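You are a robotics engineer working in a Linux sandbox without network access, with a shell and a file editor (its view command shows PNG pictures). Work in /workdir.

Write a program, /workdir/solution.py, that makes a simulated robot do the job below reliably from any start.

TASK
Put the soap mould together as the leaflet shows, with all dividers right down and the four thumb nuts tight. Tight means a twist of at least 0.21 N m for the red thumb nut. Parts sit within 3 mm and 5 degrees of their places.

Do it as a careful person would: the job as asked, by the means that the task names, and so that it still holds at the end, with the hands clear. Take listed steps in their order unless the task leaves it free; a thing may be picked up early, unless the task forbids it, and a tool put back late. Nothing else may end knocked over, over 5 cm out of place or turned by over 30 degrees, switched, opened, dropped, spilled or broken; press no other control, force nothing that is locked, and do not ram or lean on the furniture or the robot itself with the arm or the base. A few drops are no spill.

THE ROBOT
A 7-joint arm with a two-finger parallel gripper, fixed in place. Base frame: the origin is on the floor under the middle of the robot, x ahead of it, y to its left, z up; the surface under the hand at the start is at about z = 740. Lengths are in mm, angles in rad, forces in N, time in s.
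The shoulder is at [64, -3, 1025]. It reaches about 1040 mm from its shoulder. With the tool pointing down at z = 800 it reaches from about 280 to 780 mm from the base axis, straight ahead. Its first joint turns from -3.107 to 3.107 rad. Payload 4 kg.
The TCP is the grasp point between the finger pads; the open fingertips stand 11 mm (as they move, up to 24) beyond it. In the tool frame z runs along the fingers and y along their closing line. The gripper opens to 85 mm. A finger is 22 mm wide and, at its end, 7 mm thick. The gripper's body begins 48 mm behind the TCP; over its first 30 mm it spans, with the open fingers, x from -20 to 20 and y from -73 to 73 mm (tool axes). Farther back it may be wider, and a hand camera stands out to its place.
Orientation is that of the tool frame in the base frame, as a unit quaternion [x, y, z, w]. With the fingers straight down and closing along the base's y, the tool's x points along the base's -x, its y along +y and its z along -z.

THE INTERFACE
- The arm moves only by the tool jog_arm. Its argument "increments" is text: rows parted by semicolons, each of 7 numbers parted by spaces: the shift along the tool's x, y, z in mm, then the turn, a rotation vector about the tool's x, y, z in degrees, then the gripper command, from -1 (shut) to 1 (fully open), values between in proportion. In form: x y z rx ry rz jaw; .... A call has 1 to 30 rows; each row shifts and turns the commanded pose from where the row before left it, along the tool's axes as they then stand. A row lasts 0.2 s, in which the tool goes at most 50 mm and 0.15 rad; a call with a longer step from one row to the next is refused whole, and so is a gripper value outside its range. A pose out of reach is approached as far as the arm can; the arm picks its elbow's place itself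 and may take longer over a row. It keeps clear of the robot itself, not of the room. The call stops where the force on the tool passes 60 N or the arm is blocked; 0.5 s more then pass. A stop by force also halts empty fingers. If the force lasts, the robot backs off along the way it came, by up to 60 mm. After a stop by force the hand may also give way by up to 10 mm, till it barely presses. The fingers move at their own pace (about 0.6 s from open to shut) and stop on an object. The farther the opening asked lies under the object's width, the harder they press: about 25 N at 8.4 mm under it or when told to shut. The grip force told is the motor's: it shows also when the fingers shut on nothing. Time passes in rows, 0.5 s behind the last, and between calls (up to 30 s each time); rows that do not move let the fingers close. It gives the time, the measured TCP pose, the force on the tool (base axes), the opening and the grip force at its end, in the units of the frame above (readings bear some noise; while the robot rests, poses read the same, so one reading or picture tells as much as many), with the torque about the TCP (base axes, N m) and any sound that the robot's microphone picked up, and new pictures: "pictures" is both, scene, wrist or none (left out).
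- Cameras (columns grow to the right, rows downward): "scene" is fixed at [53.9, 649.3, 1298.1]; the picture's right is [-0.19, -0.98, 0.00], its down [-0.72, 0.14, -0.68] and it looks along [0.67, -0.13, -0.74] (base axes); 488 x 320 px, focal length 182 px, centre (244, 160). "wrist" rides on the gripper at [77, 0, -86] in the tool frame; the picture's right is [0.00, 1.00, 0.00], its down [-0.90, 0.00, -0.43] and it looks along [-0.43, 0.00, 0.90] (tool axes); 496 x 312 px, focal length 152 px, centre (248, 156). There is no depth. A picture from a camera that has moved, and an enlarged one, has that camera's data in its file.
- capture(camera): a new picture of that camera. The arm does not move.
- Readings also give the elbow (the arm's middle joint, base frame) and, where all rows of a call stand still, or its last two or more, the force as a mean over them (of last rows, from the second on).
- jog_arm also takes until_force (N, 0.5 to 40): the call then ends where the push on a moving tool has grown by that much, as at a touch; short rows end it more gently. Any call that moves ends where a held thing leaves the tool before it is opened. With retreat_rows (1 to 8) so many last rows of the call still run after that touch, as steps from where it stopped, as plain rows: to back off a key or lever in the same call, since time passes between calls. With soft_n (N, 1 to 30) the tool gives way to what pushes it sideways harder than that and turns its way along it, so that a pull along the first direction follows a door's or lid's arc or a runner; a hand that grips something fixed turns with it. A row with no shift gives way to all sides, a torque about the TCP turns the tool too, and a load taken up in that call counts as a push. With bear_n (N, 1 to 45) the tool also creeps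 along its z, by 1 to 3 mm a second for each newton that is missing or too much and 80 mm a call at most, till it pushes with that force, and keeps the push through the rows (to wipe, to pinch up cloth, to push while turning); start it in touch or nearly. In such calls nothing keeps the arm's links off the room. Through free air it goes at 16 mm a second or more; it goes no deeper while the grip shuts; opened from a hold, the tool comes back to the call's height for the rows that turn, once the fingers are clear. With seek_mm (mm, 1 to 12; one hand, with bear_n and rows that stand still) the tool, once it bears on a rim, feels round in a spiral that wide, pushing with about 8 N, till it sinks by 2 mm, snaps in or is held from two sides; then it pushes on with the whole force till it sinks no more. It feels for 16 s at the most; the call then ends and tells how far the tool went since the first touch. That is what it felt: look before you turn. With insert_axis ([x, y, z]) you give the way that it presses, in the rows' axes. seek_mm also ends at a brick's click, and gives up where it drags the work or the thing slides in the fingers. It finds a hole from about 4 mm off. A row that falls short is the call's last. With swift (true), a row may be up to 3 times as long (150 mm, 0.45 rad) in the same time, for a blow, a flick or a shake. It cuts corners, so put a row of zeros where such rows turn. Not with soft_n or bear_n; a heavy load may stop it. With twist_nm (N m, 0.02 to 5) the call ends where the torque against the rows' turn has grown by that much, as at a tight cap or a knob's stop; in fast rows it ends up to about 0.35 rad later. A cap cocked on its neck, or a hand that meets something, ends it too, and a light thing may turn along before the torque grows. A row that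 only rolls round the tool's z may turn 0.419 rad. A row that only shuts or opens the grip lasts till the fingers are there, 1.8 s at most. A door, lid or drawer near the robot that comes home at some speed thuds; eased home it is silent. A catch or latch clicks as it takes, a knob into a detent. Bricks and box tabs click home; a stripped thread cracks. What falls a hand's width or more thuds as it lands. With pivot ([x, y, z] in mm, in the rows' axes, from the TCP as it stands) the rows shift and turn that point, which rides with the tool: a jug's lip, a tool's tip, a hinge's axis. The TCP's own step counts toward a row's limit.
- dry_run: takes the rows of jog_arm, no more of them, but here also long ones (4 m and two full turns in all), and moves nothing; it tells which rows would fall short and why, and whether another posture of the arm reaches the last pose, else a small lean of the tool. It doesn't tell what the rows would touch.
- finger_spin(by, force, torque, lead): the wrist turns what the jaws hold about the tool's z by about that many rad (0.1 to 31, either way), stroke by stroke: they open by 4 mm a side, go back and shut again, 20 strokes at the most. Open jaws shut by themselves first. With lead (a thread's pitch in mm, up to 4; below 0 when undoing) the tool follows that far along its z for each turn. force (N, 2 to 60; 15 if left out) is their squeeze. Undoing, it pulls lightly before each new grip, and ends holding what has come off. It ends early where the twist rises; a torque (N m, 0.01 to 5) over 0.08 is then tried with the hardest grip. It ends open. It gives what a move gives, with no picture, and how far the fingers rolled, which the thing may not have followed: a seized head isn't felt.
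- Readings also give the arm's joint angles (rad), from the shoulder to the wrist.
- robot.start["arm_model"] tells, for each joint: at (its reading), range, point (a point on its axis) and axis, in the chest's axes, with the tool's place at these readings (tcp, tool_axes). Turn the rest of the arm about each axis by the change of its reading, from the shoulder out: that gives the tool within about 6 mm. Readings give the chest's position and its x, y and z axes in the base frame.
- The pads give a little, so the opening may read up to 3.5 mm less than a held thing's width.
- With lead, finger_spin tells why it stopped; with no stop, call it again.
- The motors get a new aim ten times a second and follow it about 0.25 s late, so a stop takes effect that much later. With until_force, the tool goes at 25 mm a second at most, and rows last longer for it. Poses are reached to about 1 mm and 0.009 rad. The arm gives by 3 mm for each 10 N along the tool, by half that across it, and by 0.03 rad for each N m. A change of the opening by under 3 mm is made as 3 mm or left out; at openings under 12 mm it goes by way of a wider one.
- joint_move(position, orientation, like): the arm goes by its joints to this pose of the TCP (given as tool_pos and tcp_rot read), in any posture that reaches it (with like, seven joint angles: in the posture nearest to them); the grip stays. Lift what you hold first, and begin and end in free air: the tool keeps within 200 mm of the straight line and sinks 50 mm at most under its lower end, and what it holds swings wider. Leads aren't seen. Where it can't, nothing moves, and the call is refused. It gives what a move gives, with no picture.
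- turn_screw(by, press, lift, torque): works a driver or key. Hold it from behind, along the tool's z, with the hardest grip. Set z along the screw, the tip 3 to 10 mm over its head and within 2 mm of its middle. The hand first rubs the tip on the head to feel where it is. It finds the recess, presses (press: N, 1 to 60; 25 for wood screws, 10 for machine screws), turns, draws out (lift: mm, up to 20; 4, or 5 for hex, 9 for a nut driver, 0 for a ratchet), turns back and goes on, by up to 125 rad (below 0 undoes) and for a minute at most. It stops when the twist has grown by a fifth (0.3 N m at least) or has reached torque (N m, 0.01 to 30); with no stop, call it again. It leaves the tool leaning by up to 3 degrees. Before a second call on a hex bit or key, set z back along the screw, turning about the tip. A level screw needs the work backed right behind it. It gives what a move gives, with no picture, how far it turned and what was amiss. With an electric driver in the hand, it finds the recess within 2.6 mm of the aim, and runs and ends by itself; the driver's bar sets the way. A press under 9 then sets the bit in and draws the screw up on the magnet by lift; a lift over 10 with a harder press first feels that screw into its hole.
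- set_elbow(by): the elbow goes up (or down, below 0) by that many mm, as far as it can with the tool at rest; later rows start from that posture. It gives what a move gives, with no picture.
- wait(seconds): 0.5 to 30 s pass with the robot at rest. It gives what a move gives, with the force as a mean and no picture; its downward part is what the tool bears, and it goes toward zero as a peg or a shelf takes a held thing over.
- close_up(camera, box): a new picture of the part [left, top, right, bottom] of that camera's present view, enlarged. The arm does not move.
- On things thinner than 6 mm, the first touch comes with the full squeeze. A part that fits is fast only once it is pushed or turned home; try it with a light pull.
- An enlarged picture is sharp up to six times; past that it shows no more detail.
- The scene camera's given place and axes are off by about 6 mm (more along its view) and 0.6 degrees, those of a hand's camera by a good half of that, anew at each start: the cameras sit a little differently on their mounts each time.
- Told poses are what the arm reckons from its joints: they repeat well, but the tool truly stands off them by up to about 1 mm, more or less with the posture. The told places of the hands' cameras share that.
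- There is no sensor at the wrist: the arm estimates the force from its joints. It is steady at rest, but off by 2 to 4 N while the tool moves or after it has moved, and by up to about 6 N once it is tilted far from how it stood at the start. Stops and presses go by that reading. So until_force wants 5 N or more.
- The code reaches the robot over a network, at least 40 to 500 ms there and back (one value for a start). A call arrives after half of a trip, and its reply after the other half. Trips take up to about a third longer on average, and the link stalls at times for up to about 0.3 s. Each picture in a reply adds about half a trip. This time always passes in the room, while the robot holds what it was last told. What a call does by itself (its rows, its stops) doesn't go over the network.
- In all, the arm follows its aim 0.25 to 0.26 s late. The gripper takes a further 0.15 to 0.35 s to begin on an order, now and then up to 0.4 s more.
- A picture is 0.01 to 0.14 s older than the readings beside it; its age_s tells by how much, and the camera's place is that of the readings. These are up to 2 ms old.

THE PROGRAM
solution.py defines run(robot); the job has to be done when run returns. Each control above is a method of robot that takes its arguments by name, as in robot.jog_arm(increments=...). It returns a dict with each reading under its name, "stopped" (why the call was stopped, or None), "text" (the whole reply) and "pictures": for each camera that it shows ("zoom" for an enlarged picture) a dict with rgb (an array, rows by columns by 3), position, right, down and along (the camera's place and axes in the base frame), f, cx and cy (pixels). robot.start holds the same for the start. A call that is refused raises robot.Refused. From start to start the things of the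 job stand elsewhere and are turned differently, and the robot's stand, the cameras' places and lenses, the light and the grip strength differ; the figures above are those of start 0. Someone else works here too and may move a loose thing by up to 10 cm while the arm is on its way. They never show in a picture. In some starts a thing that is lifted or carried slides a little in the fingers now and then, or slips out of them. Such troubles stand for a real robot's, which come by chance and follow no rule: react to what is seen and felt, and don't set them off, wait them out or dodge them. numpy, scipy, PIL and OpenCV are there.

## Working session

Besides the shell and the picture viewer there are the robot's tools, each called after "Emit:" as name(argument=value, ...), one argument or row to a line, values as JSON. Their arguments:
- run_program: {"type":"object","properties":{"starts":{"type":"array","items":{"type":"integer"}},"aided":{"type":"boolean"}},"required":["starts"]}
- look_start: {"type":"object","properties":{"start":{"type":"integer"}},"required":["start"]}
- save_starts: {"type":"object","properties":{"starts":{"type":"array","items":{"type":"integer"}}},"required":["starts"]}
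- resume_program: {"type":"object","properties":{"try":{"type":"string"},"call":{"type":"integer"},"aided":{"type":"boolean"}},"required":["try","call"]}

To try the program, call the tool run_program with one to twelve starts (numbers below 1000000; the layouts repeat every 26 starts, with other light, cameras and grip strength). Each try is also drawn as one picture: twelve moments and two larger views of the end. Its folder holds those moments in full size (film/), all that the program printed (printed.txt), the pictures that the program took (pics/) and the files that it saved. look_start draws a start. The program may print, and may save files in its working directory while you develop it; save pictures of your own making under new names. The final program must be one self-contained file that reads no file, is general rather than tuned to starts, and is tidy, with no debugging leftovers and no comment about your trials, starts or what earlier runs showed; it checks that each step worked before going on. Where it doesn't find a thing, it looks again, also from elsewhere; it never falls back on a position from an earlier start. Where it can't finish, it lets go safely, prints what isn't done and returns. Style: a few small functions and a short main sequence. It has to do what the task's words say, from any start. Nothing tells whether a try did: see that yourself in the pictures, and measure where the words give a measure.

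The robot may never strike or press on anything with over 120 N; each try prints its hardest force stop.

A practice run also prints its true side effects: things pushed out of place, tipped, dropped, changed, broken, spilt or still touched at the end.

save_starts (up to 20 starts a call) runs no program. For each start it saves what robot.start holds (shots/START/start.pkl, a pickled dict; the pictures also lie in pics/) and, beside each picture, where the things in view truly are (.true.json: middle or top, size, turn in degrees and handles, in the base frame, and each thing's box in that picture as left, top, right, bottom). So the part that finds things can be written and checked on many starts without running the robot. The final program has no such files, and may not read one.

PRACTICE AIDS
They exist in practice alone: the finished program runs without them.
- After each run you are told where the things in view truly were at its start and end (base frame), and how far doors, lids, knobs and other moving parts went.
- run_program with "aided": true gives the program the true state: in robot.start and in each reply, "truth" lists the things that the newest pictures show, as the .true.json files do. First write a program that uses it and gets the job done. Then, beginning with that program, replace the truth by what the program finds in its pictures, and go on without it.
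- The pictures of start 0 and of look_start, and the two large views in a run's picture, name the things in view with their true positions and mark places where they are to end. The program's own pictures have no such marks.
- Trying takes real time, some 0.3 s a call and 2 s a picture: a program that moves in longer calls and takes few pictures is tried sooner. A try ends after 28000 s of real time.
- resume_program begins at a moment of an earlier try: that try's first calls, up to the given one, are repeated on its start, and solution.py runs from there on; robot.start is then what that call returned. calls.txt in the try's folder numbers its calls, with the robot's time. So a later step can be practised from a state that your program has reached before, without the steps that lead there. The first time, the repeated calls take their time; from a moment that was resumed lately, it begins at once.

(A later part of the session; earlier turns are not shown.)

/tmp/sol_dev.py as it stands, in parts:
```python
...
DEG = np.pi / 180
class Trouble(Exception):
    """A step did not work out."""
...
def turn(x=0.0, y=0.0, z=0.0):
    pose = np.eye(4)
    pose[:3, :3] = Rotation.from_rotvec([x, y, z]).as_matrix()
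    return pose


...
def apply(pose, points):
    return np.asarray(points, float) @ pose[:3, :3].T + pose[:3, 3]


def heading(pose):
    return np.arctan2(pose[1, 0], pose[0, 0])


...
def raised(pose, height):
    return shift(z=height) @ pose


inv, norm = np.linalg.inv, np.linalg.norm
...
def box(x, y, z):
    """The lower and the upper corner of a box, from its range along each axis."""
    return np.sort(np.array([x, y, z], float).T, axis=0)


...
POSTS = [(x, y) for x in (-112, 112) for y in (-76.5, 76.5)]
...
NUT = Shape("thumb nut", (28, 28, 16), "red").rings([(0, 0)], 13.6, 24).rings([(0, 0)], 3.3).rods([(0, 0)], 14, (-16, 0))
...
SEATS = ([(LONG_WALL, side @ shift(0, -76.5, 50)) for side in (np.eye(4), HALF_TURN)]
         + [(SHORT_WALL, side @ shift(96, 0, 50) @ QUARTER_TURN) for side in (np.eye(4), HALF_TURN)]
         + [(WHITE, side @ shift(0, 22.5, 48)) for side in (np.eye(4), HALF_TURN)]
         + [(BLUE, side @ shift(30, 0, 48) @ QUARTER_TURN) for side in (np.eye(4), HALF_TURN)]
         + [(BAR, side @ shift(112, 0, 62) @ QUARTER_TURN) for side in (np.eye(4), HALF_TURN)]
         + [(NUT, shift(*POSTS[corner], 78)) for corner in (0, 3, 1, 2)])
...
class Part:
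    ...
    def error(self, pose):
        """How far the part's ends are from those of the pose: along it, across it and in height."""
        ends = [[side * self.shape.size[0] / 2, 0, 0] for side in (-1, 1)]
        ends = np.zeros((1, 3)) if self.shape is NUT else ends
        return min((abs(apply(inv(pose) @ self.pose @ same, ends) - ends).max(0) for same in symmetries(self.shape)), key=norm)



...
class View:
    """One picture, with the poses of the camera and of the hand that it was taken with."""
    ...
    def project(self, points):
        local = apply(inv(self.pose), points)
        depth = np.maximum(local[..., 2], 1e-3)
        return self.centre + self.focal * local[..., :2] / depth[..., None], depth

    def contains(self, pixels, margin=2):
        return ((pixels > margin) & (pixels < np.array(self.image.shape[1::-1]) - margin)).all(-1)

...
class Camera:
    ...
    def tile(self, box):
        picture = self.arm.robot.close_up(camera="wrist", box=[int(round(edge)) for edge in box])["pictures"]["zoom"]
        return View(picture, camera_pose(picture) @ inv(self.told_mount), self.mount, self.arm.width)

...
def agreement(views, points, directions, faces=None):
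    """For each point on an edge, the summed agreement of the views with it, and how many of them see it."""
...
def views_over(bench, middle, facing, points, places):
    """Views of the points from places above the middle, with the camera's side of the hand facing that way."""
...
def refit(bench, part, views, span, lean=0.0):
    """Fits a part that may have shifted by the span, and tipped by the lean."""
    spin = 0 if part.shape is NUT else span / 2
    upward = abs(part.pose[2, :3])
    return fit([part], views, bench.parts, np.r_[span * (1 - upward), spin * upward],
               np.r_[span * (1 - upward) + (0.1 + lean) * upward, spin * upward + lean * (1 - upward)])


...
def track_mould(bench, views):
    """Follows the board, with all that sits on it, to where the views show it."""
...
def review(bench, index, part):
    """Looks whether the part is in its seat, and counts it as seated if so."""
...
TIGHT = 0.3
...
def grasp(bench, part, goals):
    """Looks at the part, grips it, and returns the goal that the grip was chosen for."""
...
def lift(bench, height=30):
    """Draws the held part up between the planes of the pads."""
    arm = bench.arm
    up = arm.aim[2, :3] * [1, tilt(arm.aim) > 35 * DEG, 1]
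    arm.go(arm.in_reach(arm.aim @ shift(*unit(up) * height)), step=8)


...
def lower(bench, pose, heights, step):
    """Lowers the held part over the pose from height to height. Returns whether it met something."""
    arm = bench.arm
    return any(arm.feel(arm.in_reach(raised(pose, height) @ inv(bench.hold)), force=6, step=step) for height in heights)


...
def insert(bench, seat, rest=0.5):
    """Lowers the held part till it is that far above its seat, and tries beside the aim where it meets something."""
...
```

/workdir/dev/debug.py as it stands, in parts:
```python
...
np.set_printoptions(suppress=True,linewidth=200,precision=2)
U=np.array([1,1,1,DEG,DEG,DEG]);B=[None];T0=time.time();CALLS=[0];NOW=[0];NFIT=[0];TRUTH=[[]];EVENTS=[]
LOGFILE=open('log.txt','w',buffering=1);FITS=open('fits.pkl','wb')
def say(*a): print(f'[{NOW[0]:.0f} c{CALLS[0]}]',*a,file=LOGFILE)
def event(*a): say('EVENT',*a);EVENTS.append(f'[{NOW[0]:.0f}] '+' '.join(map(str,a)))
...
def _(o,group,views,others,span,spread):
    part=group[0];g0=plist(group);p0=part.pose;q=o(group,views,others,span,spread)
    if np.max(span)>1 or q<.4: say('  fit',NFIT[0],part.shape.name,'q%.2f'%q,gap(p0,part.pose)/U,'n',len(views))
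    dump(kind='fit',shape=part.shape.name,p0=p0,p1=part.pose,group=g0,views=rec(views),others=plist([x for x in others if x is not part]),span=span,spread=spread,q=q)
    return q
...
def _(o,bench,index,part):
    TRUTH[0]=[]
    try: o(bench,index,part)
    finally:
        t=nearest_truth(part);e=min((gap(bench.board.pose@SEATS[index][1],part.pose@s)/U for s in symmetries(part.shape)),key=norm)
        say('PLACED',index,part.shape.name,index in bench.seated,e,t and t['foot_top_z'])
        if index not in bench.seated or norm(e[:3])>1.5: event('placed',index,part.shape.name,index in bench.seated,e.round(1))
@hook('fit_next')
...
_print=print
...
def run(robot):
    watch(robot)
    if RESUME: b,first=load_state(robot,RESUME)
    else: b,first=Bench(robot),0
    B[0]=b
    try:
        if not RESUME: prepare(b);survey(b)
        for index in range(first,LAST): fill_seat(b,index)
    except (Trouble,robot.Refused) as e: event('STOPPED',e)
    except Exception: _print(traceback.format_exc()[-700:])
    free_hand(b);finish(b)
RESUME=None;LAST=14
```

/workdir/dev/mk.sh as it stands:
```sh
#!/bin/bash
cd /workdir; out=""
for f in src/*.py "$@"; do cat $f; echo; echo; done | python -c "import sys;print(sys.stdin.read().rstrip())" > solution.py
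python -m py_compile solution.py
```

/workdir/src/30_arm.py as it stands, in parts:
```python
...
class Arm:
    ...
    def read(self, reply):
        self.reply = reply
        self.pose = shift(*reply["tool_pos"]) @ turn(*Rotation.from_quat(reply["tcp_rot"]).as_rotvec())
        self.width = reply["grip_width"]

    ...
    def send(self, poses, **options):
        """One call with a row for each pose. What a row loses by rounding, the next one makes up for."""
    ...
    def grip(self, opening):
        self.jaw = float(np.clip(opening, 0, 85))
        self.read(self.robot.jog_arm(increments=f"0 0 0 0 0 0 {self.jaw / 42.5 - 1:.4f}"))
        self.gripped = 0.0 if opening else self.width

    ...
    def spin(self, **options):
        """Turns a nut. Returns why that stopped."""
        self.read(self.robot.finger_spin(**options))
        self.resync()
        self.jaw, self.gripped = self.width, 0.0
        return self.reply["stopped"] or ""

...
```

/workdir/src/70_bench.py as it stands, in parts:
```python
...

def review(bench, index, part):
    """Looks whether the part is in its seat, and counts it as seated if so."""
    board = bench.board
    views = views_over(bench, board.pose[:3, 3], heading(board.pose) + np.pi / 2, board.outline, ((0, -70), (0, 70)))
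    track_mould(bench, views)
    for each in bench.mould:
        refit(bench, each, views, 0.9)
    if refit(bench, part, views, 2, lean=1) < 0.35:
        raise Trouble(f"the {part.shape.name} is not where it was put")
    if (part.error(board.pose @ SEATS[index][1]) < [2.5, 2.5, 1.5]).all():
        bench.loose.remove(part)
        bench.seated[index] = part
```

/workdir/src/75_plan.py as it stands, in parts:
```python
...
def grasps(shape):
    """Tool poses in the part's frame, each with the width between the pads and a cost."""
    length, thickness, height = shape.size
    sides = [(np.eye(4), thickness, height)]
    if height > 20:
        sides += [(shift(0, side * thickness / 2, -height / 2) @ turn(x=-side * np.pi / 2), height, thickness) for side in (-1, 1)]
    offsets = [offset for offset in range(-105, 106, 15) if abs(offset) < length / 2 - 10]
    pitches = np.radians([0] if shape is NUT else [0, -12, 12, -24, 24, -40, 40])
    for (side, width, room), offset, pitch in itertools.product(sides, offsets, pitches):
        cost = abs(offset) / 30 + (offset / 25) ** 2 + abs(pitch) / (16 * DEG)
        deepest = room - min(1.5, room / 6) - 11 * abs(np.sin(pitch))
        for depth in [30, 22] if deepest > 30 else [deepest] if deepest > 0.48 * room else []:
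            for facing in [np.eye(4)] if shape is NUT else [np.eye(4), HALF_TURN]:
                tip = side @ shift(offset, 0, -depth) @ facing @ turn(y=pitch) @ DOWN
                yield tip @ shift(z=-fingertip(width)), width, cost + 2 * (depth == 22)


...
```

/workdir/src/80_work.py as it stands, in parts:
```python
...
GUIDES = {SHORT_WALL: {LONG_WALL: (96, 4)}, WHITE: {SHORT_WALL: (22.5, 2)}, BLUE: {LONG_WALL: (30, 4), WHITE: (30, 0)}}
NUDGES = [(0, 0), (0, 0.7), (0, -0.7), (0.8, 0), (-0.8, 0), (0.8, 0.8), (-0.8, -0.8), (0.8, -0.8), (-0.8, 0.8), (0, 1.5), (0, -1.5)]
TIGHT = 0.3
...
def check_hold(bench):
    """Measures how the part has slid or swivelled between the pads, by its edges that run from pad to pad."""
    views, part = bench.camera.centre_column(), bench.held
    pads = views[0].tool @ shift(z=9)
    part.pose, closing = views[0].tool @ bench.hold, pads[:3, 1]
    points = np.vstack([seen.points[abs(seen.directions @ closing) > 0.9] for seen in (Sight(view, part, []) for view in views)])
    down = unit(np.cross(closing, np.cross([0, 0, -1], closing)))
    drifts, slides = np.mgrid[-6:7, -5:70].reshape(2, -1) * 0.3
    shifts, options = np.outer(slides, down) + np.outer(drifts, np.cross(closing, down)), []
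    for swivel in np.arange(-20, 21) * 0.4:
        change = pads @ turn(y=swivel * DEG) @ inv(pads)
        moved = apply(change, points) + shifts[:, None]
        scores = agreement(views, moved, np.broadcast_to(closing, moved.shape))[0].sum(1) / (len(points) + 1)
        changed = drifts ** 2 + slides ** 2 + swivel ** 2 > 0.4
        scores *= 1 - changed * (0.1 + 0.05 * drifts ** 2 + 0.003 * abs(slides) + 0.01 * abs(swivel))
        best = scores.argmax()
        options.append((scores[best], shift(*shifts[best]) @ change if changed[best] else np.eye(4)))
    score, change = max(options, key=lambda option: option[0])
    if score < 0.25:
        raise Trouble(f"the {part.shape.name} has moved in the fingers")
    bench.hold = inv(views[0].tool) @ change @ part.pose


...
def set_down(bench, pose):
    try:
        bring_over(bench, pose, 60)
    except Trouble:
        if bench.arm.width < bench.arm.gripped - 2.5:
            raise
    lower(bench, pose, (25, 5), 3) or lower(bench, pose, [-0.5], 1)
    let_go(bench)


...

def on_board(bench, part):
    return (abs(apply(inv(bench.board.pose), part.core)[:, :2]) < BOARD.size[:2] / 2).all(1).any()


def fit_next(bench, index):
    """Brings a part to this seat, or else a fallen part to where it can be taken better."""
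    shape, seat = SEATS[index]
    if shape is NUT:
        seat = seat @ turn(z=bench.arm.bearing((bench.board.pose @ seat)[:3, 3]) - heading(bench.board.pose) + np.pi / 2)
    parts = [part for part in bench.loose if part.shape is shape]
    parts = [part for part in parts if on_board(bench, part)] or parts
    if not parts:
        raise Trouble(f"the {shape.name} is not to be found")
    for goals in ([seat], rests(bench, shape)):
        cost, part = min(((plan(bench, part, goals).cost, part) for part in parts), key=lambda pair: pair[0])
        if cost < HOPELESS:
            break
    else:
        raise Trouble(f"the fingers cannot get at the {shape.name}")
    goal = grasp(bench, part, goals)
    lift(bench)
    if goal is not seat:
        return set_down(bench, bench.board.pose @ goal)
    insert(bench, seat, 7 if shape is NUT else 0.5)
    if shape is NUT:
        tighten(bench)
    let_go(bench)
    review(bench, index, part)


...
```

View /workdir/v1.png

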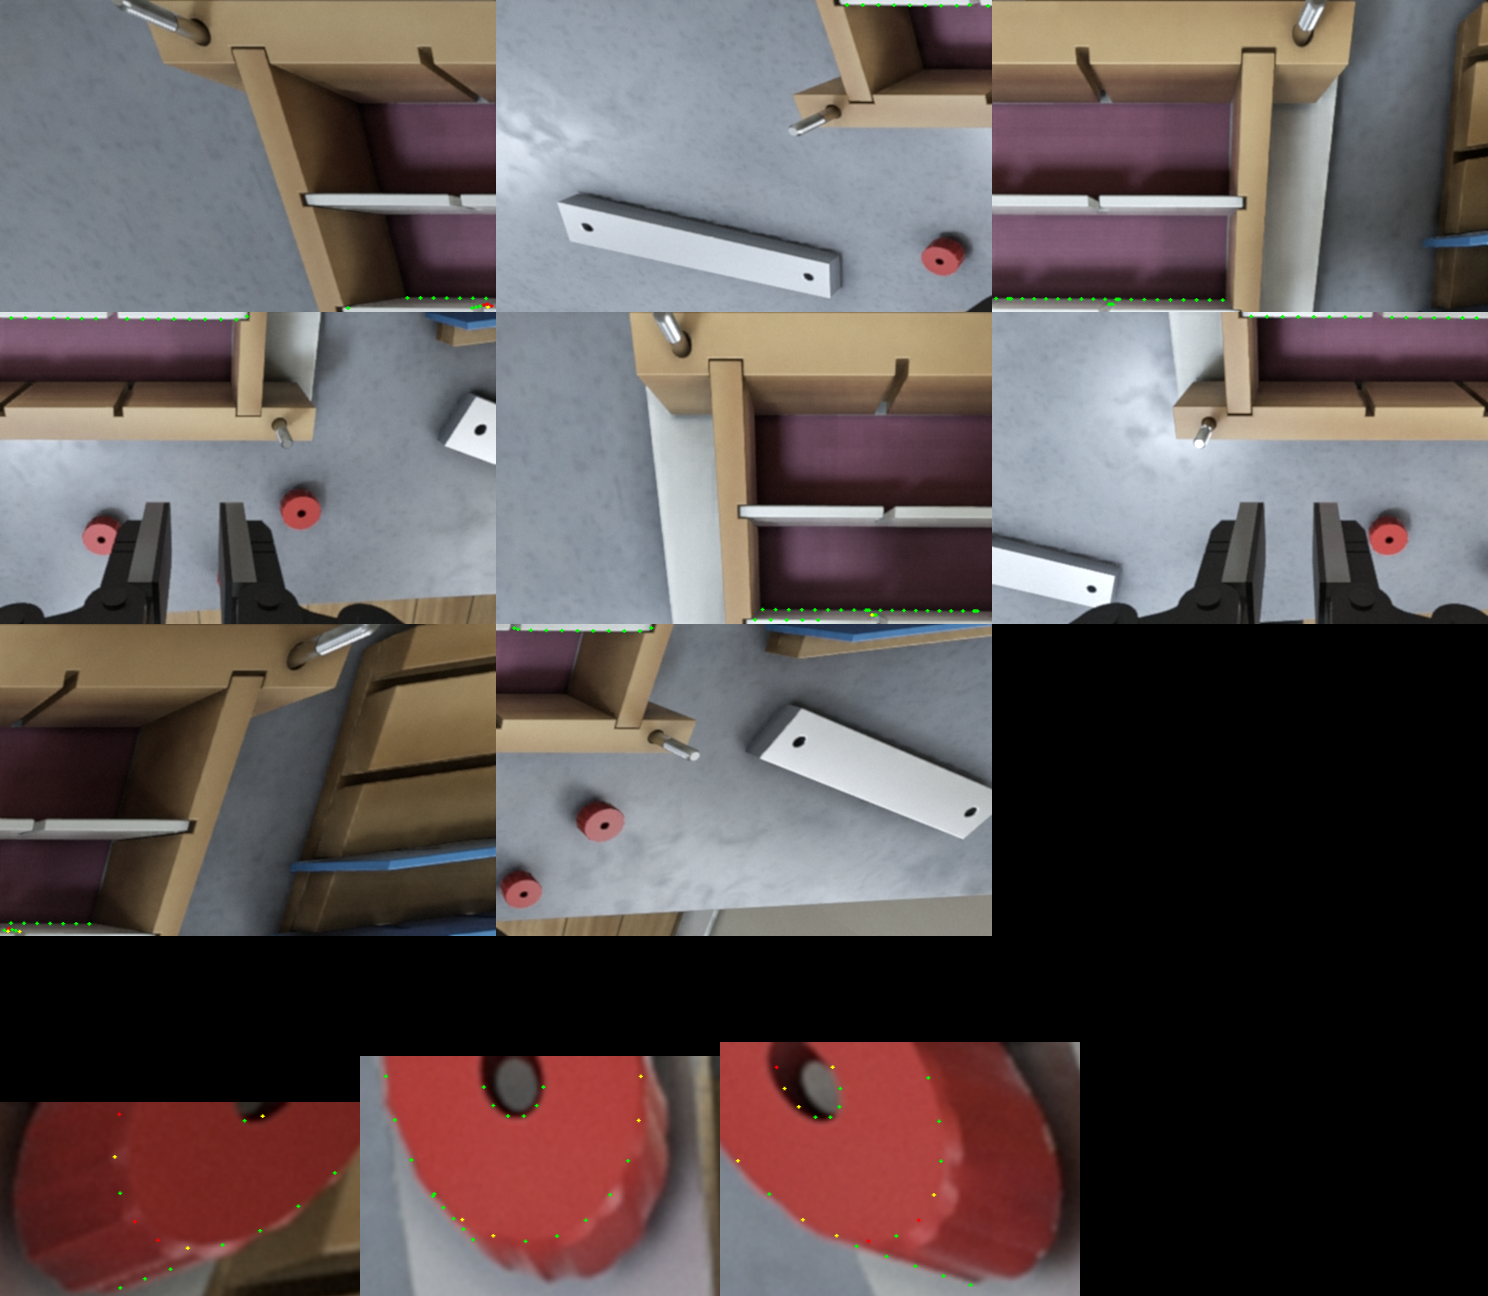

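```bash
cd /workdir; cat > dev/ed.py <<'E'
def sub(path,old,new):
    path=__import__('glob').glob('/workdir/'+path+'*')[0]
    s=open(path).read();assert s.count(old)==1,(path,old,s.count(old));open(path,'w').write(s.replace(old,new))
def between(path,a,b,new):
    path=__import__('glob').glob('/workdir/'+path+'*')[0]
    s=open(path).read();i=s.index(a);j=s.index(b,i) if b else len(s);open(path,'w').write(s[:i]+new+s[j:])
E
cd dev; python - <<'E'
from ed import *
between('src/40','    def centre_column',None,'''    def cover(self, low, high, zoom):
        """The boxes of overlapping enlarged pictures that cover this part of the camera's field."""
        overlap = 0.02 * self.size
        size = np.round(self.size / zoom + overlap)
        counts = np.maximum(np.ceil((high - low - overlap) / (size - overlap)), 1).astype(int)
        stride = (high - low - size) / np.maximum(counts - 1, 1)
        corners = [(low + high - size) / 2 + stride * (cell - (counts - 1) / 2) for cell in np.ndindex(*counts)]
        return [np.r_[corner, corner + size] for corner in np.clip(np.round(corners), 0, self.size - size)]

    def centre_column(self):
        """Enlarged pictures of the strip in which a held part shows."""
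        return [self.tile(box) for box in self.cover(self.size * [0.5, 0], self.size * [0.5, 1], 3)]

    def shoot(self, points, zoom):
        """Enlarged pictures of those of the points that are in the camera's field."""
        whole = View(self.picture, self.arm.pose, self.mount)
        pixels = whole.project(points)[0]
        pixels = pixels[whole.contains(pixels)]
        if not len(pixels):
            return []
        boxes = self.cover(np.maximum(pixels.min(0) - 6, 0), np.minimum(pixels.max(0) + 6, self.size), zoom)
        return [self.tile(box) for box in boxes if ((pixels > box[:2]) & (pixels < box[2:])).all(1).sum() >= 3]
''')
between('src/70','def review',None,'''def review(bench, index, part):
    """Looks whether the part is right down in its seat, and counts it as seated if so."""
    board, trials = bench.board, []
    foot = (board.pose @ SEATS[index][1])[:3, 3] - [0, 0, SEATS[index][1][2, 3]]
    views = views_over(bench, foot, heading(board.pose) + np.pi / 2, board.outline, ((-10, -70), (70, 70)))
    track_mould(bench, views)
    for each in bench.mould:
        refit(bench, each, views, 0.9)
    seat = board.pose @ SEATS[index][1]
    for height in (0, 3, 6, 9):
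        part.pose = raised(seat, height)
        trials.append((refit(bench, part, views, 1.5, lean=1) - 0.02 * part.error(seat)[2], part.pose))
    quality, part.pose = max(trials, key=lambda trial: trial[0])
    if quality < 0.4:
        raise Trouble(f"the {part.shape.name} is not where it was put")
    if (part.error(seat) < [2.7, 2.7, 1.8]).all():
        bench.loose.remove(part)
        bench.seated[index] = part
''')
sub('src/80','''        scores = agreement(views, moved, np.broadcast_to(closing, moved.shape))[0].sum(1) / (len(points) + 1)
''','''        total, count = agreement(views, moved, np.broadcast_to(closing, moved.shape))
        scores = (total / np.maximum(count, 1)).sum(1) / (len(points) + 1)
''')
sub('src/80','''NUDGES = [(0, 0), (0, 0.7), (0, -0.7), (0.8, 0), (-0.8, 0), (0.8, 0.8), (-0.8, -0.8), (0.8, -0.8), (-0.8, 0.8), (0, 1.5), (0, -1.5)]''',
'''NUDGES = [(0, 0), (0, 0.7), (0, -0.7), (1, 0), (-1, 0), (2.2, 0), (-2.2, 0), (1, 0.8), (-1, -0.8), (1, -0.8), (-1, 0.8), (0, 1.5), (0, -1.5)]''')
sub('src/80',"lower(bench, pose, [-0.5], 1)","lower(bench, pose, (-2, -15), 1)")
sub('src/80','''def on_board(''','''def unscrew(bench):
    arm = bench.arm
    for _ in range(6):
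        arm.spin(by=-31, force=25, torque=2 * TIGHT, lead=-1)
        if arm.width < NUT.size[0] + 2:
            return arm.grip(0)
    raise Trouble("the thumb nut does not come off")


def on_board(''')
sub('src/80','''    lift(bench)
    if goal''','''    if shape is NUT and norm(apply(inv(bench.board.pose), part.middle)[:2] - POSTS, axis=1).min() < 5:
        unscrew(bench)
    lift(bench)
    if goal''')
sub('src/75',"deepest = room - min(1.5, room / 6) - 11 * abs(np.sin(pitch))","deepest = room - (4.5 if shape is NUT else min(1.5, room / 6)) - 11 * abs(np.sin(pitch))")
sub('dev/debug.py',"    except (Trouble,robot.Refused) as e: event('STOPPED',e)","        PROBE(b)\n    except (Trouble,robot.Refused) as e: event('STOPPED',e)")
sub('dev/debug.py',"RESUME=None;","RESUME=None;PROBE=lambda b:0;")
sub('dev/debug.py',"say('PLACED',index,part.shape.name,index in bench.seated,e,t and t['foot_top_z'])","say('PLACED',index,part.shape.name,index in bench.seated,e,t and t['foot_top_z'],np.round(QS[-4:],2))")
sub('dev/debug.py',"    if np.max(span)>1 or q<.4:","    QS.append(q)\n    if np.max(span)>1.6 or q<.3:")
sub('dev/debug.py',"EVENTS=[]\n","EVENTS=[];QS=[]\n")
sub('dev/debug.py',"or norm(e[:3])>1.5: event","or norm(e[:3])>2: event")
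E
cat > opt.py <<'E'
LAST=11
def PROBE(b):
    arm=b.arm;part=b.seated[10];grasp(b,part,[inv(b.board.pose)@part.pose]);T=[]
    for i in range(45):
        arm.send([arm.aim@turn(z=(1 if i<10 else 3)*DEG)]);T.append(arm.reply['ft_torque'][2])
        if abs(T[-1])>.6: break
    _print('torque',T)
    unscrew(b);_print('unscrewed',arm.width,arm.pose[2,3]);lift(b);insert(b,inv(b.board.pose)@b.origin,7)
E
./mk.sh dev/debug.py dev/opt.py && echo ok
```

```text
ok
```

Emit:
run_program(
  starts=[1,6,11,15,25,33],
  aided=true,
)

```text
start 1: the program ran to its end; ended at 1339 s after 621 calls; force stops 0; side effects: none; picture: runs/022_start1/film.png
truly, at the start (base frame, mm): soap mould board middle [485.0, 324.0, 788.0], turned -51.0 degrees; long mould wall middle [330.0, 626.0, 765.0], turned -54.0 degrees; short mould wall middle [238.0, 504.0, 765.0], turned -52.0 degrees; long mould wall middle [226.0, 613.0, 765.0], turned -57.0 degrees; short mould wall middle [218.0, 458.0, 765.0], turned -50.0 degrees; white divider middle [756.0, 159.0, 772.0], turned -39.0 degrees; blue divider middle [708.0, 100.0, 772.0], turned -39.0 degrees; clamp bar middle [149.0, 388.0, 746.0], turned 99.0 degrees; white divider middle [780.0, 188.0, 772.0], turned -39.0 degrees; blue divider middle [732.0, 129.0, 772.0], turned -39.0 degrees; clamp bar middle [592.0, 40.0, 746.0], turned 164.0 degrees; red thumb nut middle [282.0, 312.0, 748.0], turned -108.0 degrees; red thumb nut middle [295.0, 201.0, 748.0], turned -149.0 degrees; red thumb nut middle [394.0, 172.0, 748.0], turned -57.0 degrees; red thumb nut middle [397.0, 91.0, 748.0], turned 2.0 degrees
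truly, at the end (base frame, mm): soap mould board middle [484.0, 323.0, 788.0], turned -51.0 degrees; long mould wall middle [426.0, 275.0, 785.0], turned 129.0 degrees; short mould wall middle [424.0, 397.0, 785.0], turned 40.0 degrees; long mould wall middle [543.0, 372.0, 785.0], turned -50.0 degrees; short mould wall middle [545.0, 249.0, 785.0], turned -140.0 degrees; white divider middle [502.0, 337.0, 784.0], turned 129.0 degrees; blue divider middle [504.0, 300.0, 784.0], turned 40.0 degrees; clamp bar middle [413.0, 409.0, 816.0], turned 40.0 degrees; white divider middle [467.0, 308.0, 784.0], turned 129.0 degrees; blue divider middle [465.0, 346.0, 784.0], turned 40.0 degrees; clamp bar middle [556.0, 237.0, 816.0], turned -141.0 degrees; red thumb nut middle [366.0, 369.0, 835.0], turned 132.0 degrees; red thumb nut middle [295.0, 201.0, 748.0], turned -149.0 degrees; red thumb nut middle [394.0, 172.0, 748.0], turned -57.0 degrees; red thumb nut middle [397.0, 91.0, 748.0], turned 2.0 degrees
torque [0.25, 0.28, 0.35, 0.28, 0.28, 0.35, 0.3, 0.3, 0.3, 0.28, 0.17, 0.07, 0.23, 0.45, 0.52, 0.41, 0.16, 0.26, 0.28, 0.45, 0.71]
unscrewed 25.9 864.0
[258] hold short wall changed [-0.3 -3.9 -0. ] err [-0.1  0.2 -1.2]
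[396] hold white divider changed [-0.9 -6.6  0. ] err [-0.  -0.2 -1.2]
[481] hold white divider changed [ -0.5 -21.2   1.6] err [0.1 0.5 3.9]
[486] hold white divider changed [-0.1 -4.6 -1.6] err [-0.6  0.1 -0.4]
[804] hold thumb nut changed [-0.2 -0.3 -2. ] err [ 1.   0.3 -1.7]
[1304] hold thumb nut changed [-0.1 -2.1 -3.6] err [-0.5  0.  -0. ]
[1321] hold thumb nut changed [ 0.1  0.3 -4. ] err [-0.8 -0.4  0.2]
seated [0, 1, 2, 3, 4, 5, 6, 7, 8, 9, 10] sim 1338.9 real 1560

start 6: the program ran to its end; ended at 1316 s after 703 calls; force stops 0; side effects: none; picture: runs/022_start6/film.png
truly, at the start (base frame, mm): soap mould board middle [526.0, -85.0, 788.0], turned -85.0 degrees; long mould wall middle [685.0, 230.0, 765.0], turned -81.0 degrees; short mould wall middle [576.0, 220.0, 765.0], turned -79.0 degrees; long mould wall middle [529.0, 253.0, 765.0], turned -91.0 degrees; short mould wall middle [463.0, 193.0, 765.0], turned -118.0 degrees; white divider middle [499.0, -396.0, 772.0], turned -84.0 degrees; blue divider middle [423.0, -404.0, 772.0], turned -84.0 degrees; clamp bar middle [341.0, 246.0, 746.0], turned -111.0 degrees; white divider middle [537.0, -392.0, 772.0], turned -84.0 degrees; blue divider middle [461.0, -400.0, 772.0], turned -84.0 degrees; clamp bar middle [344.0, -315.0, 746.0], turned -90.0 degrees; red thumb nut middle [272.0, 36.0, 748.0], turned 75.0 degrees; red thumb nut middle [360.0, 52.0, 748.0], turned -96.0 degrees; red thumb nut middle [354.0, -169.0, 748.0], turned 89.0 degrees; red thumb nut middle [304.0, -180.0, 748.0], turned -25.0 degrees; soap mould leaflet middle [762.0, -216.0, 873.0], turned -88.0 degrees
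truly, at the end (base frame, mm): soap mould board middle [525.0, -85.0, 788.0], turned -84.0 degrees; long mould wall middle [448.0, -92.0, 785.0], turned 96.0 degrees; short mould wall middle [534.0, -180.0, 785.0], turned -174.0 degrees; long mould wall middle [602.0, -77.0, 785.0], turned -84.0 degrees; short mould wall middle [515.0, 11.0, 785.0], turned 6.0 degrees; white divider middle [501.0, -87.0, 784.0], turned 96.0 degrees; blue divider middle [527.0, -114.0, 784.0], turned 6.0 degrees; clamp bar middle [537.0, -196.0, 816.0], turned -174.0 degrees; white divider middle [546.0, -82.0, 784.0], turned -84.0 degrees; blue divider middle [521.0, -55.0, 784.0], turned 6.0 degrees; clamp bar middle [514.0, 26.0, 816.0], turned 6.0 degrees; red thumb nut middle [272.0, 36.0, 748.0], turned 75.0 degrees; red thumb nut middle [438.0, 19.0, 836.0], turned 58.0 degrees; red thumb nut middle [354.0, -169.0, 748.0], turned 89.0 degrees; red thumb nut middle [304.0, -180.0, 748.0], turned -25.0 degrees
torque [0.45, 0.28, 0.49, 0.33, 0.45, 0.53, 0.46, 0.42, 0.45, 0.42, 0.49, 0.28, 0.3, 0.28, 0.04, 0.15, 0.16, 0.15, 0.46, 0.42, 0.38, 0.56, 0.4, 0.26, 0.57, 0.51, 0.42, 0.56, 0.36, 0.39, 0.4, 0.3, 0.16, 0.28, 0.17, 0.11, 0.11, 0.0, -0.05, 0.37, 0.68]
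unscrewed 26.0 861.5
[497] text stopped in row 6: the held thing left the tool; the commanded pose is now the measured one
[497] trouble 6 the part slipped out of the fingers
[688] hold clamp bar changed [ 0.6 -2.7  0.8] err [ 0.2 -0.5 -0.2]
[746] hold clamp bar changed [-0.  -4.5 -0. ] err [-0.  -0.2 -0.4]
[797] hold thumb nut changed [ 0.2  0.3 -3.6] err [ 0.2  0.1 -0.1]
seated [0, 1, 2, 3, 4, 5, 6, 7, 8, 9, 10] sim 1315.5 real 1546

start 11: the program ran to its end; ended at 1387 s after 624 calls; force stops 0; side effects: none; picture: runs/022_start11/film.png
truly, at the start (base frame, mm): soap mould board middle [466.0, 360.0, 788.0], turned -35.0 degrees; long mould wall middle [264.0, 672.0, 765.0], turned -48.0 degrees; short mould wall middle [249.0, 520.0, 765.0], turned -46.0 degrees; long mould wall middle [245.0, 589.0, 765.0], turned -39.0 degrees; short mould wall middle [157.0, 491.0, 765.0], turned -39.0 degrees; white divider middle [690.0, 140.0, 772.0], turned -74.0 degrees; blue divider middle [617.0, 119.0, 772.0], turned -74.0 degrees; clamp bar middle [184.0, 380.0, 746.0], turned -40.0 degrees; white divider middle [726.0, 151.0, 772.0], turned -74.0 degrees; blue divider middle [653.0, 130.0, 772.0], turned -74.0 degrees; clamp bar middle [829.0, 264.0, 746.0], turned -48.0 degrees; red thumb nut middle [230.0, 244.0, 748.0], turned -100.0 degrees; red thumb nut middle [335.0, 257.0, 748.0], turned 19.0 degrees; red thumb nut middle [312.0, 203.0, 748.0], turned 93.0 degrees; red thumb nut middle [477.0, 121.0, 748.0], turned 159.0 degrees
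truly, at the end (base frame, mm): soap mould board middle [466.0, 359.0, 788.0], turned -34.0 degrees; long mould wall middle [424.0, 296.0, 785.0], turned 146.0 degrees; short mould wall middle [387.0, 414.0, 785.0], turned 56.0 degrees; long mould wall middle [509.0, 423.0, 785.0], turned -34.0 degrees; short mould wall middle [546.0, 307.0, 785.0], turned -124.0 degrees; white divider middle [479.0, 379.0, 784.0], turned 146.0 degrees; blue divider middle [492.0, 344.0, 784.0], turned -124.0 degrees; clamp bar middle [558.0, 296.0, 816.0], turned 56.0 degrees; white divider middle [454.0, 341.0, 784.0], turned 146.0 degrees; blue divider middle [442.0, 377.0, 784.0], turned -124.0 degrees; clamp bar middle [374.0, 421.0, 816.0], turned 56.0 degrees; red thumb nut middle [230.0, 244.0, 748.0], turned -100.0 degrees; red thumb nut middle [335.0, 257.0, 748.0], turned 19.0 degrees; red thumb nut middle [331.0, 359.0, 836.0], turned -161.0 degrees; red thumb nut middle [477.0, 121.0, 748.0], turned 159.0 degrees
torque [0.54, 0.62]
unscrewed 26.0 865.1
[817] hold clamp bar changed [-0.  0.  0.] err [-0.1  2.5  0.6]
[822] hold clamp bar changed [-0.  0.  0.] err [0.6 2.1 0.7]
[836] hold clamp bar changed [-1.1  1.6  4.4] err [-0.7  1.4  0.3]
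[843] hold clamp bar changed [0.1 0.9 4. ] err [-0.8  0.8 -0.5]
[897] hold thumb nut changed [-0.1 -0.  -2.8] err [-0.3  0.1  0.2]
[1349] hold thumb nut changed [ 0.2 -1.5 -2.8] err [-1.5  0.3  1.2]
[1354] hold thumb nut changed [-0. -0. -0.] err [-1.5 -0.8  1.5]
[1368] hold thumb nut changed [ 0.   0.3 -3.6] err [-1.6 -0.3  2.1]
seated [0, 1, 2, 3, 4, 5, 6, 7, 8, 9, 10] sim 1386.8 real 1535

start 15: the program ran to its end; ended at 1305 s after 644 calls; force stops 0; side effects: none; picture: runs/022_start15/film.png
truly, at the start (base frame, mm): soap mould board middle [513.0, 302.0, 788.0], turned -38.0 degrees; long mould wall middle [334.0, 571.0, 765.0], turned -50.0 degrees; short mould wall middle [310.0, 441.0, 765.0], turned -46.0 degrees; long mould wall middle [229.0, 594.0, 765.0], turned -43.0 degrees; short mould wall middle [252.0, 427.0, 765.0], turned -46.0 degrees; white divider middle [785.0, 120.0, 772.0], turned -66.0 degrees; blue divider middle [716.0, 89.0, 772.0], turned -66.0 degrees; clamp bar middle [221.0, 386.0, 746.0], turned -40.0 degrees; white divider middle [819.0, 136.0, 772.0], turned -66.0 degrees; blue divider middle [750.0, 105.0, 772.0], turned -66.0 degrees; clamp bar middle [599.0, 20.0, 746.0], turned 177.0 degrees; red thumb nut middle [255.0, 249.0, 748.0], turned 152.0 degrees; red thumb nut middle [339.0, 196.0, 748.0], turned 123.0 degrees; red thumb nut middle [480.0, 121.0, 748.0], turned 60.0 degrees; red thumb nut middle [416.0, 94.0, 748.0], turned -46.0 degrees; divider holder middle [768.0, 112.0, 751.0], turned -66.0 degrees
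truly, at the end (base frame, mm): soap mould board middle [513.0, 301.0, 788.0], turned -38.0 degrees; long mould wall middle [560.0, 361.0, 785.0], turned -38.0 degrees; short mould wall middle [590.0, 242.0, 785.0], turned -128.0 degrees; long mould wall middle [467.0, 241.0, 785.0], turned 142.0 degrees; short mould wall middle [439.0, 361.0, 785.0], turned 52.0 degrees; white divider middle [528.0, 319.0, 784.0], turned -38.0 degrees; blue divider middle [490.0, 320.0, 784.0], turned 52.0 degrees; clamp bar middle [425.0, 370.0, 816.0], turned -128.0 degrees; white divider middle [501.0, 284.0, 784.0], turned 142.0 degrees; blue divider middle [538.0, 283.0, 784.0], turned -128.0 degrees; clamp bar middle [601.0, 233.0, 816.0], turned -128.0 degrees; red thumb nut middle [255.0, 249.0, 748.0], turned 152.0 degrees; red thumb nut middle [339.0, 196.0, 748.0], turned 123.0 degrees; red thumb nut middle [377.0, 310.0, 836.0], turned 29.0 degrees; red thumb nut middle [416.0, 94.0, 748.0], turned -46.0 degrees
torque [0.35, 0.35, 0.35, 0.22, 0.35, 0.2, 0.27, 0.23, 0.15, 0.15, 0.21, 0.17, 0.2, 0.43, 0.42, 0.42, 0.52, 0.61]
unscrewed 26.0 863.3
[477] hold white divider changed [ 0.5  1.5 -0.4] err [ 0.9  0.5 -0.6]
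[824] hold thumb nut changed [ 0.2  0.2 -2.8] err [-0.5 -0.3 -0.2]
[1266] hold thumb nut changed [-0.  -2.4  0. ] err [ 0.6 -0.5 -0.8]
seated [0, 1, 2, 3, 4, 5, 6, 7, 8, 9, 10] sim 1304.6 real 1522

start 25: the program ran to its end; ended at 1409 s after 721 calls; force stops 0; side effects: none; picture: runs/022_start25/film.png
truly, at the start (base frame, mm): soap mould board middle [538.0, -122.0, 788.0], turned -85.0 degrees; long mould wall middle [740.0, 174.0, 765.0], turned -99.0 degrees; short mould wall middle [491.0, 194.0, 765.0], turned -85.0 degrees; long mould wall middle [609.0, 178.0, 765.0], turned -62.0 degrees; short mould wall middle [342.0, 84.0, 765.0], turned -82.0 degrees; white divider middle [561.0, -408.0, 772.0], turned -82.0 degrees; blue divider middle [486.0, -419.0, 772.0], turned -82.0 degrees; clamp bar middle [382.0, 280.0, 746.0], turned 96.0 degrees; white divider middle [599.0, -403.0, 772.0], turned -82.0 degrees; blue divider middle [524.0, -414.0, 772.0], turned -82.0 degrees; clamp bar middle [355.0, -393.0, 746.0], turned -47.0 degrees; red thumb nut middle [281.0, -9.0, 748.0], turned -167.0 degrees; red thumb nut middle [370.0, -60.0, 748.0], turned -25.0 degrees; red thumb nut middle [374.0, -167.0, 748.0], turned 179.0 degrees; red thumb nut middle [369.0, -216.0, 748.0], turned 52.0 degrees
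truly, at the end (base frame, mm): soap mould board middle [538.0, -122.0, 788.0], turned -85.0 degrees; long mould wall middle [463.0, -129.0, 785.0], turned 95.0 degrees; short mould wall middle [547.0, -218.0, 785.0], turned -175.0 degrees; long mould wall middle [615.0, -115.0, 785.0], turned -85.0 degrees; short mould wall middle [531.0, -26.0, 785.0], turned 5.0 degrees; white divider middle [562.0, -120.0, 784.0], turned -85.0 degrees; blue divider middle [542.0, -152.0, 784.0], turned 5.0 degrees; clamp bar middle [549.0, -233.0, 816.0], turned 5.0 degrees; white divider middle [517.0, -124.0, 784.0], turned 95.0 degrees; blue divider middle [537.0, -92.0, 784.0], turned 5.0 degrees; clamp bar middle [529.0, -10.0, 816.0], turned 5.0 degrees; red thumb nut middle [281.0, -9.0, 748.0], turned -167.0 degrees; red thumb nut middle [370.0, -60.0, 748.0], turned -25.0 degrees; red thumb nut middle [452.0, -17.0, 836.0], turned 57.0 degrees; red thumb nut middle [369.0, -216.0, 748.0], turned 52.0 degrees
torque [0.35, 0.34, 0.26, 0.35, 0.32, 0.39, 0.41, 0.4, 0.39, 0.35, 0.21, 0.31, 0.41, 0.12, 0.18, 0.07, 0.0, 0.1, -0.02, 0.03, 0.36, 0.44, 0.5, 0.35, 0.34, 0.36, 0.37, 0.27, 0.25, 0.35, 0.27, 0.08, 0.09, 0.16, 0.15, 0.1, -0.1, -0.07, 0.33, 0.43, 0.45, 0.55, 0.29, 0.35, 0.28]
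unscrewed 26.0 864.2
[711] placed 8 clamp bar False [ 0.  -0.   0.8 -0.6 -0.7 -0.1]
[1372] hold thumb nut changed [ 0.  -3.3 -0.8] err [ 0.1 -0.4 -0.6]
seated [0, 1, 2, 3, 4, 5, 6, 7, 8, 9, 10] sim 1408.6 real 1625

start 33: the program ran to its end; ended at 541 s after 463 calls; force stops 0; side effects: none; picture: runs/022_start33/film.png
truly, at the start (base frame, mm): soap mould board middle [576.0, 317.0, 788.0], turned -50.0 degrees; long mould wall middle [458.0, 761.0, 765.0], turned -37.0 degrees; short mould wall middle [300.0, 534.0, 765.0], turned -37.0 degrees; long mould wall middle [345.0, 565.0, 765.0], turned 131.0 degrees; short mould wall middle [286.0, 451.0, 765.0], turned -44.0 degrees; white divider middle [810.0, 144.0, 772.0], turned -53.0 degrees; blue divider middle [750.0, 97.0, 772.0], turned -53.0 degrees; clamp bar middle [261.0, 353.0, 746.0], turned -23.0 degrees; white divider middle [840.0, 167.0, 772.0], turned -53.0 degrees; blue divider middle [780.0, 120.0, 772.0], turned -53.0 degrees; clamp bar middle [679.0, -24.0, 746.0], turned 26.0 degrees; red thumb nut middle [332.0, 234.0, 748.0], turned 90.0 degrees; red thumb nut middle [427.0, 262.0, 748.0], turned -21.0 degrees; red thumb nut middle [377.0, 163.0, 748.0], turned 4.0 degrees; red thumb nut middle [486.0, 166.0, 748.0], turned -106.0 degrees
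truly, at the end (base frame, mm): soap mould board middle [576.0, 317.0, 788.0], turned -50.0 degrees; long mould wall middle [451.0, 743.0, 749.0], turned -45.0 degrees; short mould wall middle [300.0, 534.0, 765.0], turned -37.0 degrees; long mould wall middle [518.0, 268.0, 785.0], turned 130.0 degrees; short mould wall middle [286.0, 451.0, 765.0], turned -44.0 degrees; white divider middle [810.0, 144.0, 772.0], turned -53.0 degrees; blue divider middle [750.0, 97.0, 772.0], turned -53.0 degrees; clamp bar middle [261.0, 353.0, 746.0], turned -23.0 degrees; white divider middle [840.0, 167.0, 772.0], turned -53.0 degrees; blue divider middle [780.0, 120.0, 772.0], turned -53.0 degrees; clamp bar middle [679.0, -24.0, 746.0], turned 26.0 degrees; red thumb nut middle [332.0, 234.0, 748.0], turned 90.0 degrees; red thumb nut middle [427.0, 262.0, 748.0], turned -21.0 degrees; red thumb nut middle [377.0, 163.0, 748.0], turned 4.0 degrees; red thumb nut middle [486.0, 166.0, 748.0], turned -106.0 degrees
[160] text stopped in row 4: the held thing left the tool; the commanded pose is now the measured one
[160] trouble 1 the part slipped out of the fingers
[232] lost 68 long wall found [(array([451., 743., 749.]), array([ 0.  , -1.  ,  0.01]), array([0.2, 0.1, 0.3]))]
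[232] trouble 1 the fingers cannot get at the long wall
[276] trouble 1 the fingers cannot get at the long wall
[318] trouble 1 the fingers cannot get at the long wall
[361] trouble 1 the fingers cannot get at the long wall
[404] trouble 1 the fingers cannot get at the long wall
[448] trouble 1 the fingers cannot get at the long wall
[491] trouble 1 the fingers cannot get at the long wall
[532] STOPPED the long wall could not be fitted
seated [0] sim 541.0 real 514
```

```bash
cd /workdir; awk '/PART 1 /{n++} n==1' runs/022_start33/log.txt | cut -c1-200 | head -24; grep -B8 -A12 -m1 "EVENT text" runs/022_start6/log.txt | cut -c1-160; grep -h "left the tool" runs/017*/printed.txt | cut -c1-200
```

```text
[134 c99] PART 1 long wall
[134 c99]   plan long wall 1 cost 15.2 w 18.0 open 41 [ -5.   0.   6. -23.  14.   2.] tilt 27 2.0s
[134 c99]   plan long wall 1 cost 15.2 w 18.0 open 41 [ -5.   0.   6. -23.  14.   2.] tilt 27 1.3s
[143 c102]   fit 33 long wall q0.88 [ 0.46  0.36  0.    0.    0.   -0.03] n 2
[143 c102]   plan long wall 1 cost 15.1 w 18.0 open 41 [ -5.  -0.   6. -22.  14.   2.] tilt 27 1.2s
[146 c103]   grip 41.4 41.2 0.0 F [0.9, -0.5, -0.1] J [0.977, 1.3, -0.457, 0.185, 0.253, 1.211, 1.414] pred [0.21 1.21 1.46]
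[150 c105]   feel {'force': 8, 'step': 6} False left [0.91 0.21 0.06] [ 0.06 -0.07  0.07] F [1.5, -2.0, 1.7] w 41.2
[150 c107]   fit 34 long wall q0.89 [ 0.5  -0.35 -0.01  0.    0.    0.07] n 2
[152 c108]   feel {'force': 8} False left [ 0.14 -0.06 -0.11] [ 0.08 -0.05  0.01] F [1.2, -1.1, 0.1] w 41.2
[155 c109]   feel {'force': 8, 'step': 4} False left [0.87 0.15 0.18] [ 0.08 -0.05  0.01] F [0.6, -0.6, 0.7] w 41.2
[156 c110]   grip 0 18.1 44.7 F [0.5, -0.9, 0.8] J [0.981, 1.461, -0.449, 0.178, 0.246, 1.098, 1.447] pred [0.22 1.09 1.5 ]
[160 c115] EVENT text stopped in row 4: the held thing left the tool; the commanded pose is now the measured one
[160 c115] EVENT trouble 1 the part slipped out of the fingers
[160 c115] ['fit_next', 'insert', 'bring_over', 'travel', 'go', 'follow', '<genexpr>', 'send']
[160 c115] PRINT Looking again: the part slipped out of the fingers.
[161 c116]   grip 10.0 9.9 0.0 F [0.8, -1.4, -0.2] J [0.918, 1.15, -0.445, 0.51, 0.237, 1.084, 1.367] pred [0.22 1.09 1.5 ]
[170 c119]   grip 85 85.3 0.0 F [0.6, -1.1, -0.4] J [0.881, 0.223, -0.257, 1.471, 0.061, 1.456, -0.063] pred [-0.    1.45 -0.01]
[195 c155]   fit 36 board q0.85 [ 0.18  0.23 -0.05  0.    0.   -0.02] n 28
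[195 c155]   fit 37 long wall q0.20 [ 1.72  1.21  0.06  0.   -0.28 -1.22] n 28
[195 c155]   fit 38 short wall q0.92 [ 0.06 -0.13 -0.05  0.    0.   -0.04] n 28
[195 c155]   fit 39 short wall q0.91 [-0.02 -0.14 -0.    0.    0.    0.05] n 28
[195 c155]   fit 40 blue divider q0.73 [ 0.1   0.07 -0.02  0.    0.   -0.11] n 28
[195 c155]   fit 41 blue divider q0.74 [-0.11  0.07 -0.05  0.    0.   -0.03] n 28
[195 c155]   fit 42 white divider q0.87 [ 0.11  0.04 -0.01  0.    0.   -0.05] n 28
[483 c338]   fit 129 blue divider q0.54 [ 0.28 -0.05  0.01  0.    0.   -0.03] n 1
[483 c338]   plan blue divider 1 cost 0.0 w 4.0 open 14 [-0.  0.  6.  0. -0.  0.] tilt 0 0.7s
[484 c339]   grip 14.0 14.0 0.0 F [0.0, 0.0, 1.1] J [-0.576, 0.735, 0.405, 1.264, -0.29, 1.201, -0.469] pred [ 0.    1.17 -0.67]
[489 c341]   feel {'force': 8, 'step': 6} False left [-0.17  0.32 -0.01] [-0.09  0.08 -0.09] F [0.5, 1.1, 1.7] w 14.0
[489 c342]   fit 130 blue divider q0.82 [-0.2   0.1   0.01  0.    0.    0.02] n 1
[491 c343]   feel {'force': 8} False left [-0.29 -0.57  0.6 ] [-0.09  0.08 -0.11] F [1.2, -1.4, -1.8] w 14.0
[494 c344]   feel {'force': 8, 'step': 4} False left [-0.09  0.13  0.4 ] [-0.09  0.08 -0.11] F [1.0, -0.8, -0.3] w 14.0
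[495 c345]   grip 0 4.0 24.2 F [1.7, 0.0, 0.2] J [-0.586, 0.883, 0.363, 1.396, -0.346, 0.922, -0.433] pred [-0.01  0.89 -0.69]
[497 c349] EVENT text stopped in row 6: the held thing left the tool; the commanded pose is now the measured one
[497 c349] EVENT trouble 6 the part slipped out of the fingers
[497 c349] ['fit_next', 'lift', 'go', 'follow', '<genexpr>', 'send']
[497 c349] PRINT Looking again: the part slipped out of the fingers.
[498 c350]   grip 10.0 10.0 0.1 F [1.2, -1.5, -0.5] J [-0.578, 0.838, 0.377, 1.377, -0.33, 0.984, -0.447] pred [-0.01  0.95 -0.69]
[505 c353]   grip 85 85.2 0.1 F [0.4, 1.3, -0.7] J [-0.545, 0.209, 0.307, 1.485, -0.059, 1.456, 0.065] pred [-0.    1.45 -0.01]
[533 c389]   fit 132 board q0.86 [-0.09  0.21 -0.05  0.   -0.   -0.  ] n 28
[533 c389]   fit 133 blue divider q0.30 [-0.88  1.92  0.03  0.   -0.   -0.17] n 28
[533 c389]   fit 134 blue divider q0.75 [0.09 0.05 0.06 0.   0.   0.01] n 28
[533 c389]   fit 135 clamp bar q0.71 [ 0.03 -0.07  0.02  0.    0.   -0.01] n 28
[533 c389]   fit 136 clamp bar q0.78 [ 0.1   0.03  0.01  0.    0.   -0.03] n 28
[533 c389]   fit 137 thumb nut q0.92 [ 0.08  0.02 -0.    0.    0.    0.  ] n 28
[533 c389]   fit 138 thumb nut q0.90 [-0.09  0.04 -0.01  0.    0.    0.  ] n 28
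[97]   TEXT jog_arm time_s: 99.3 | tool_pos: [336.9, 468.2, 905.8] | tcp_rot: [0.549, 0.836, 0.016, 0.001] | force: [-0.2, 0.2, 0.6] | ft_torque: [0.1, -0.04, -0.03] | grip_width: 0.0 | gripper_force:
<run_path>.Trouble: the arm was stopped: stopped in row 9: the held thing left the tool; the commanded pose is now the measured one
```

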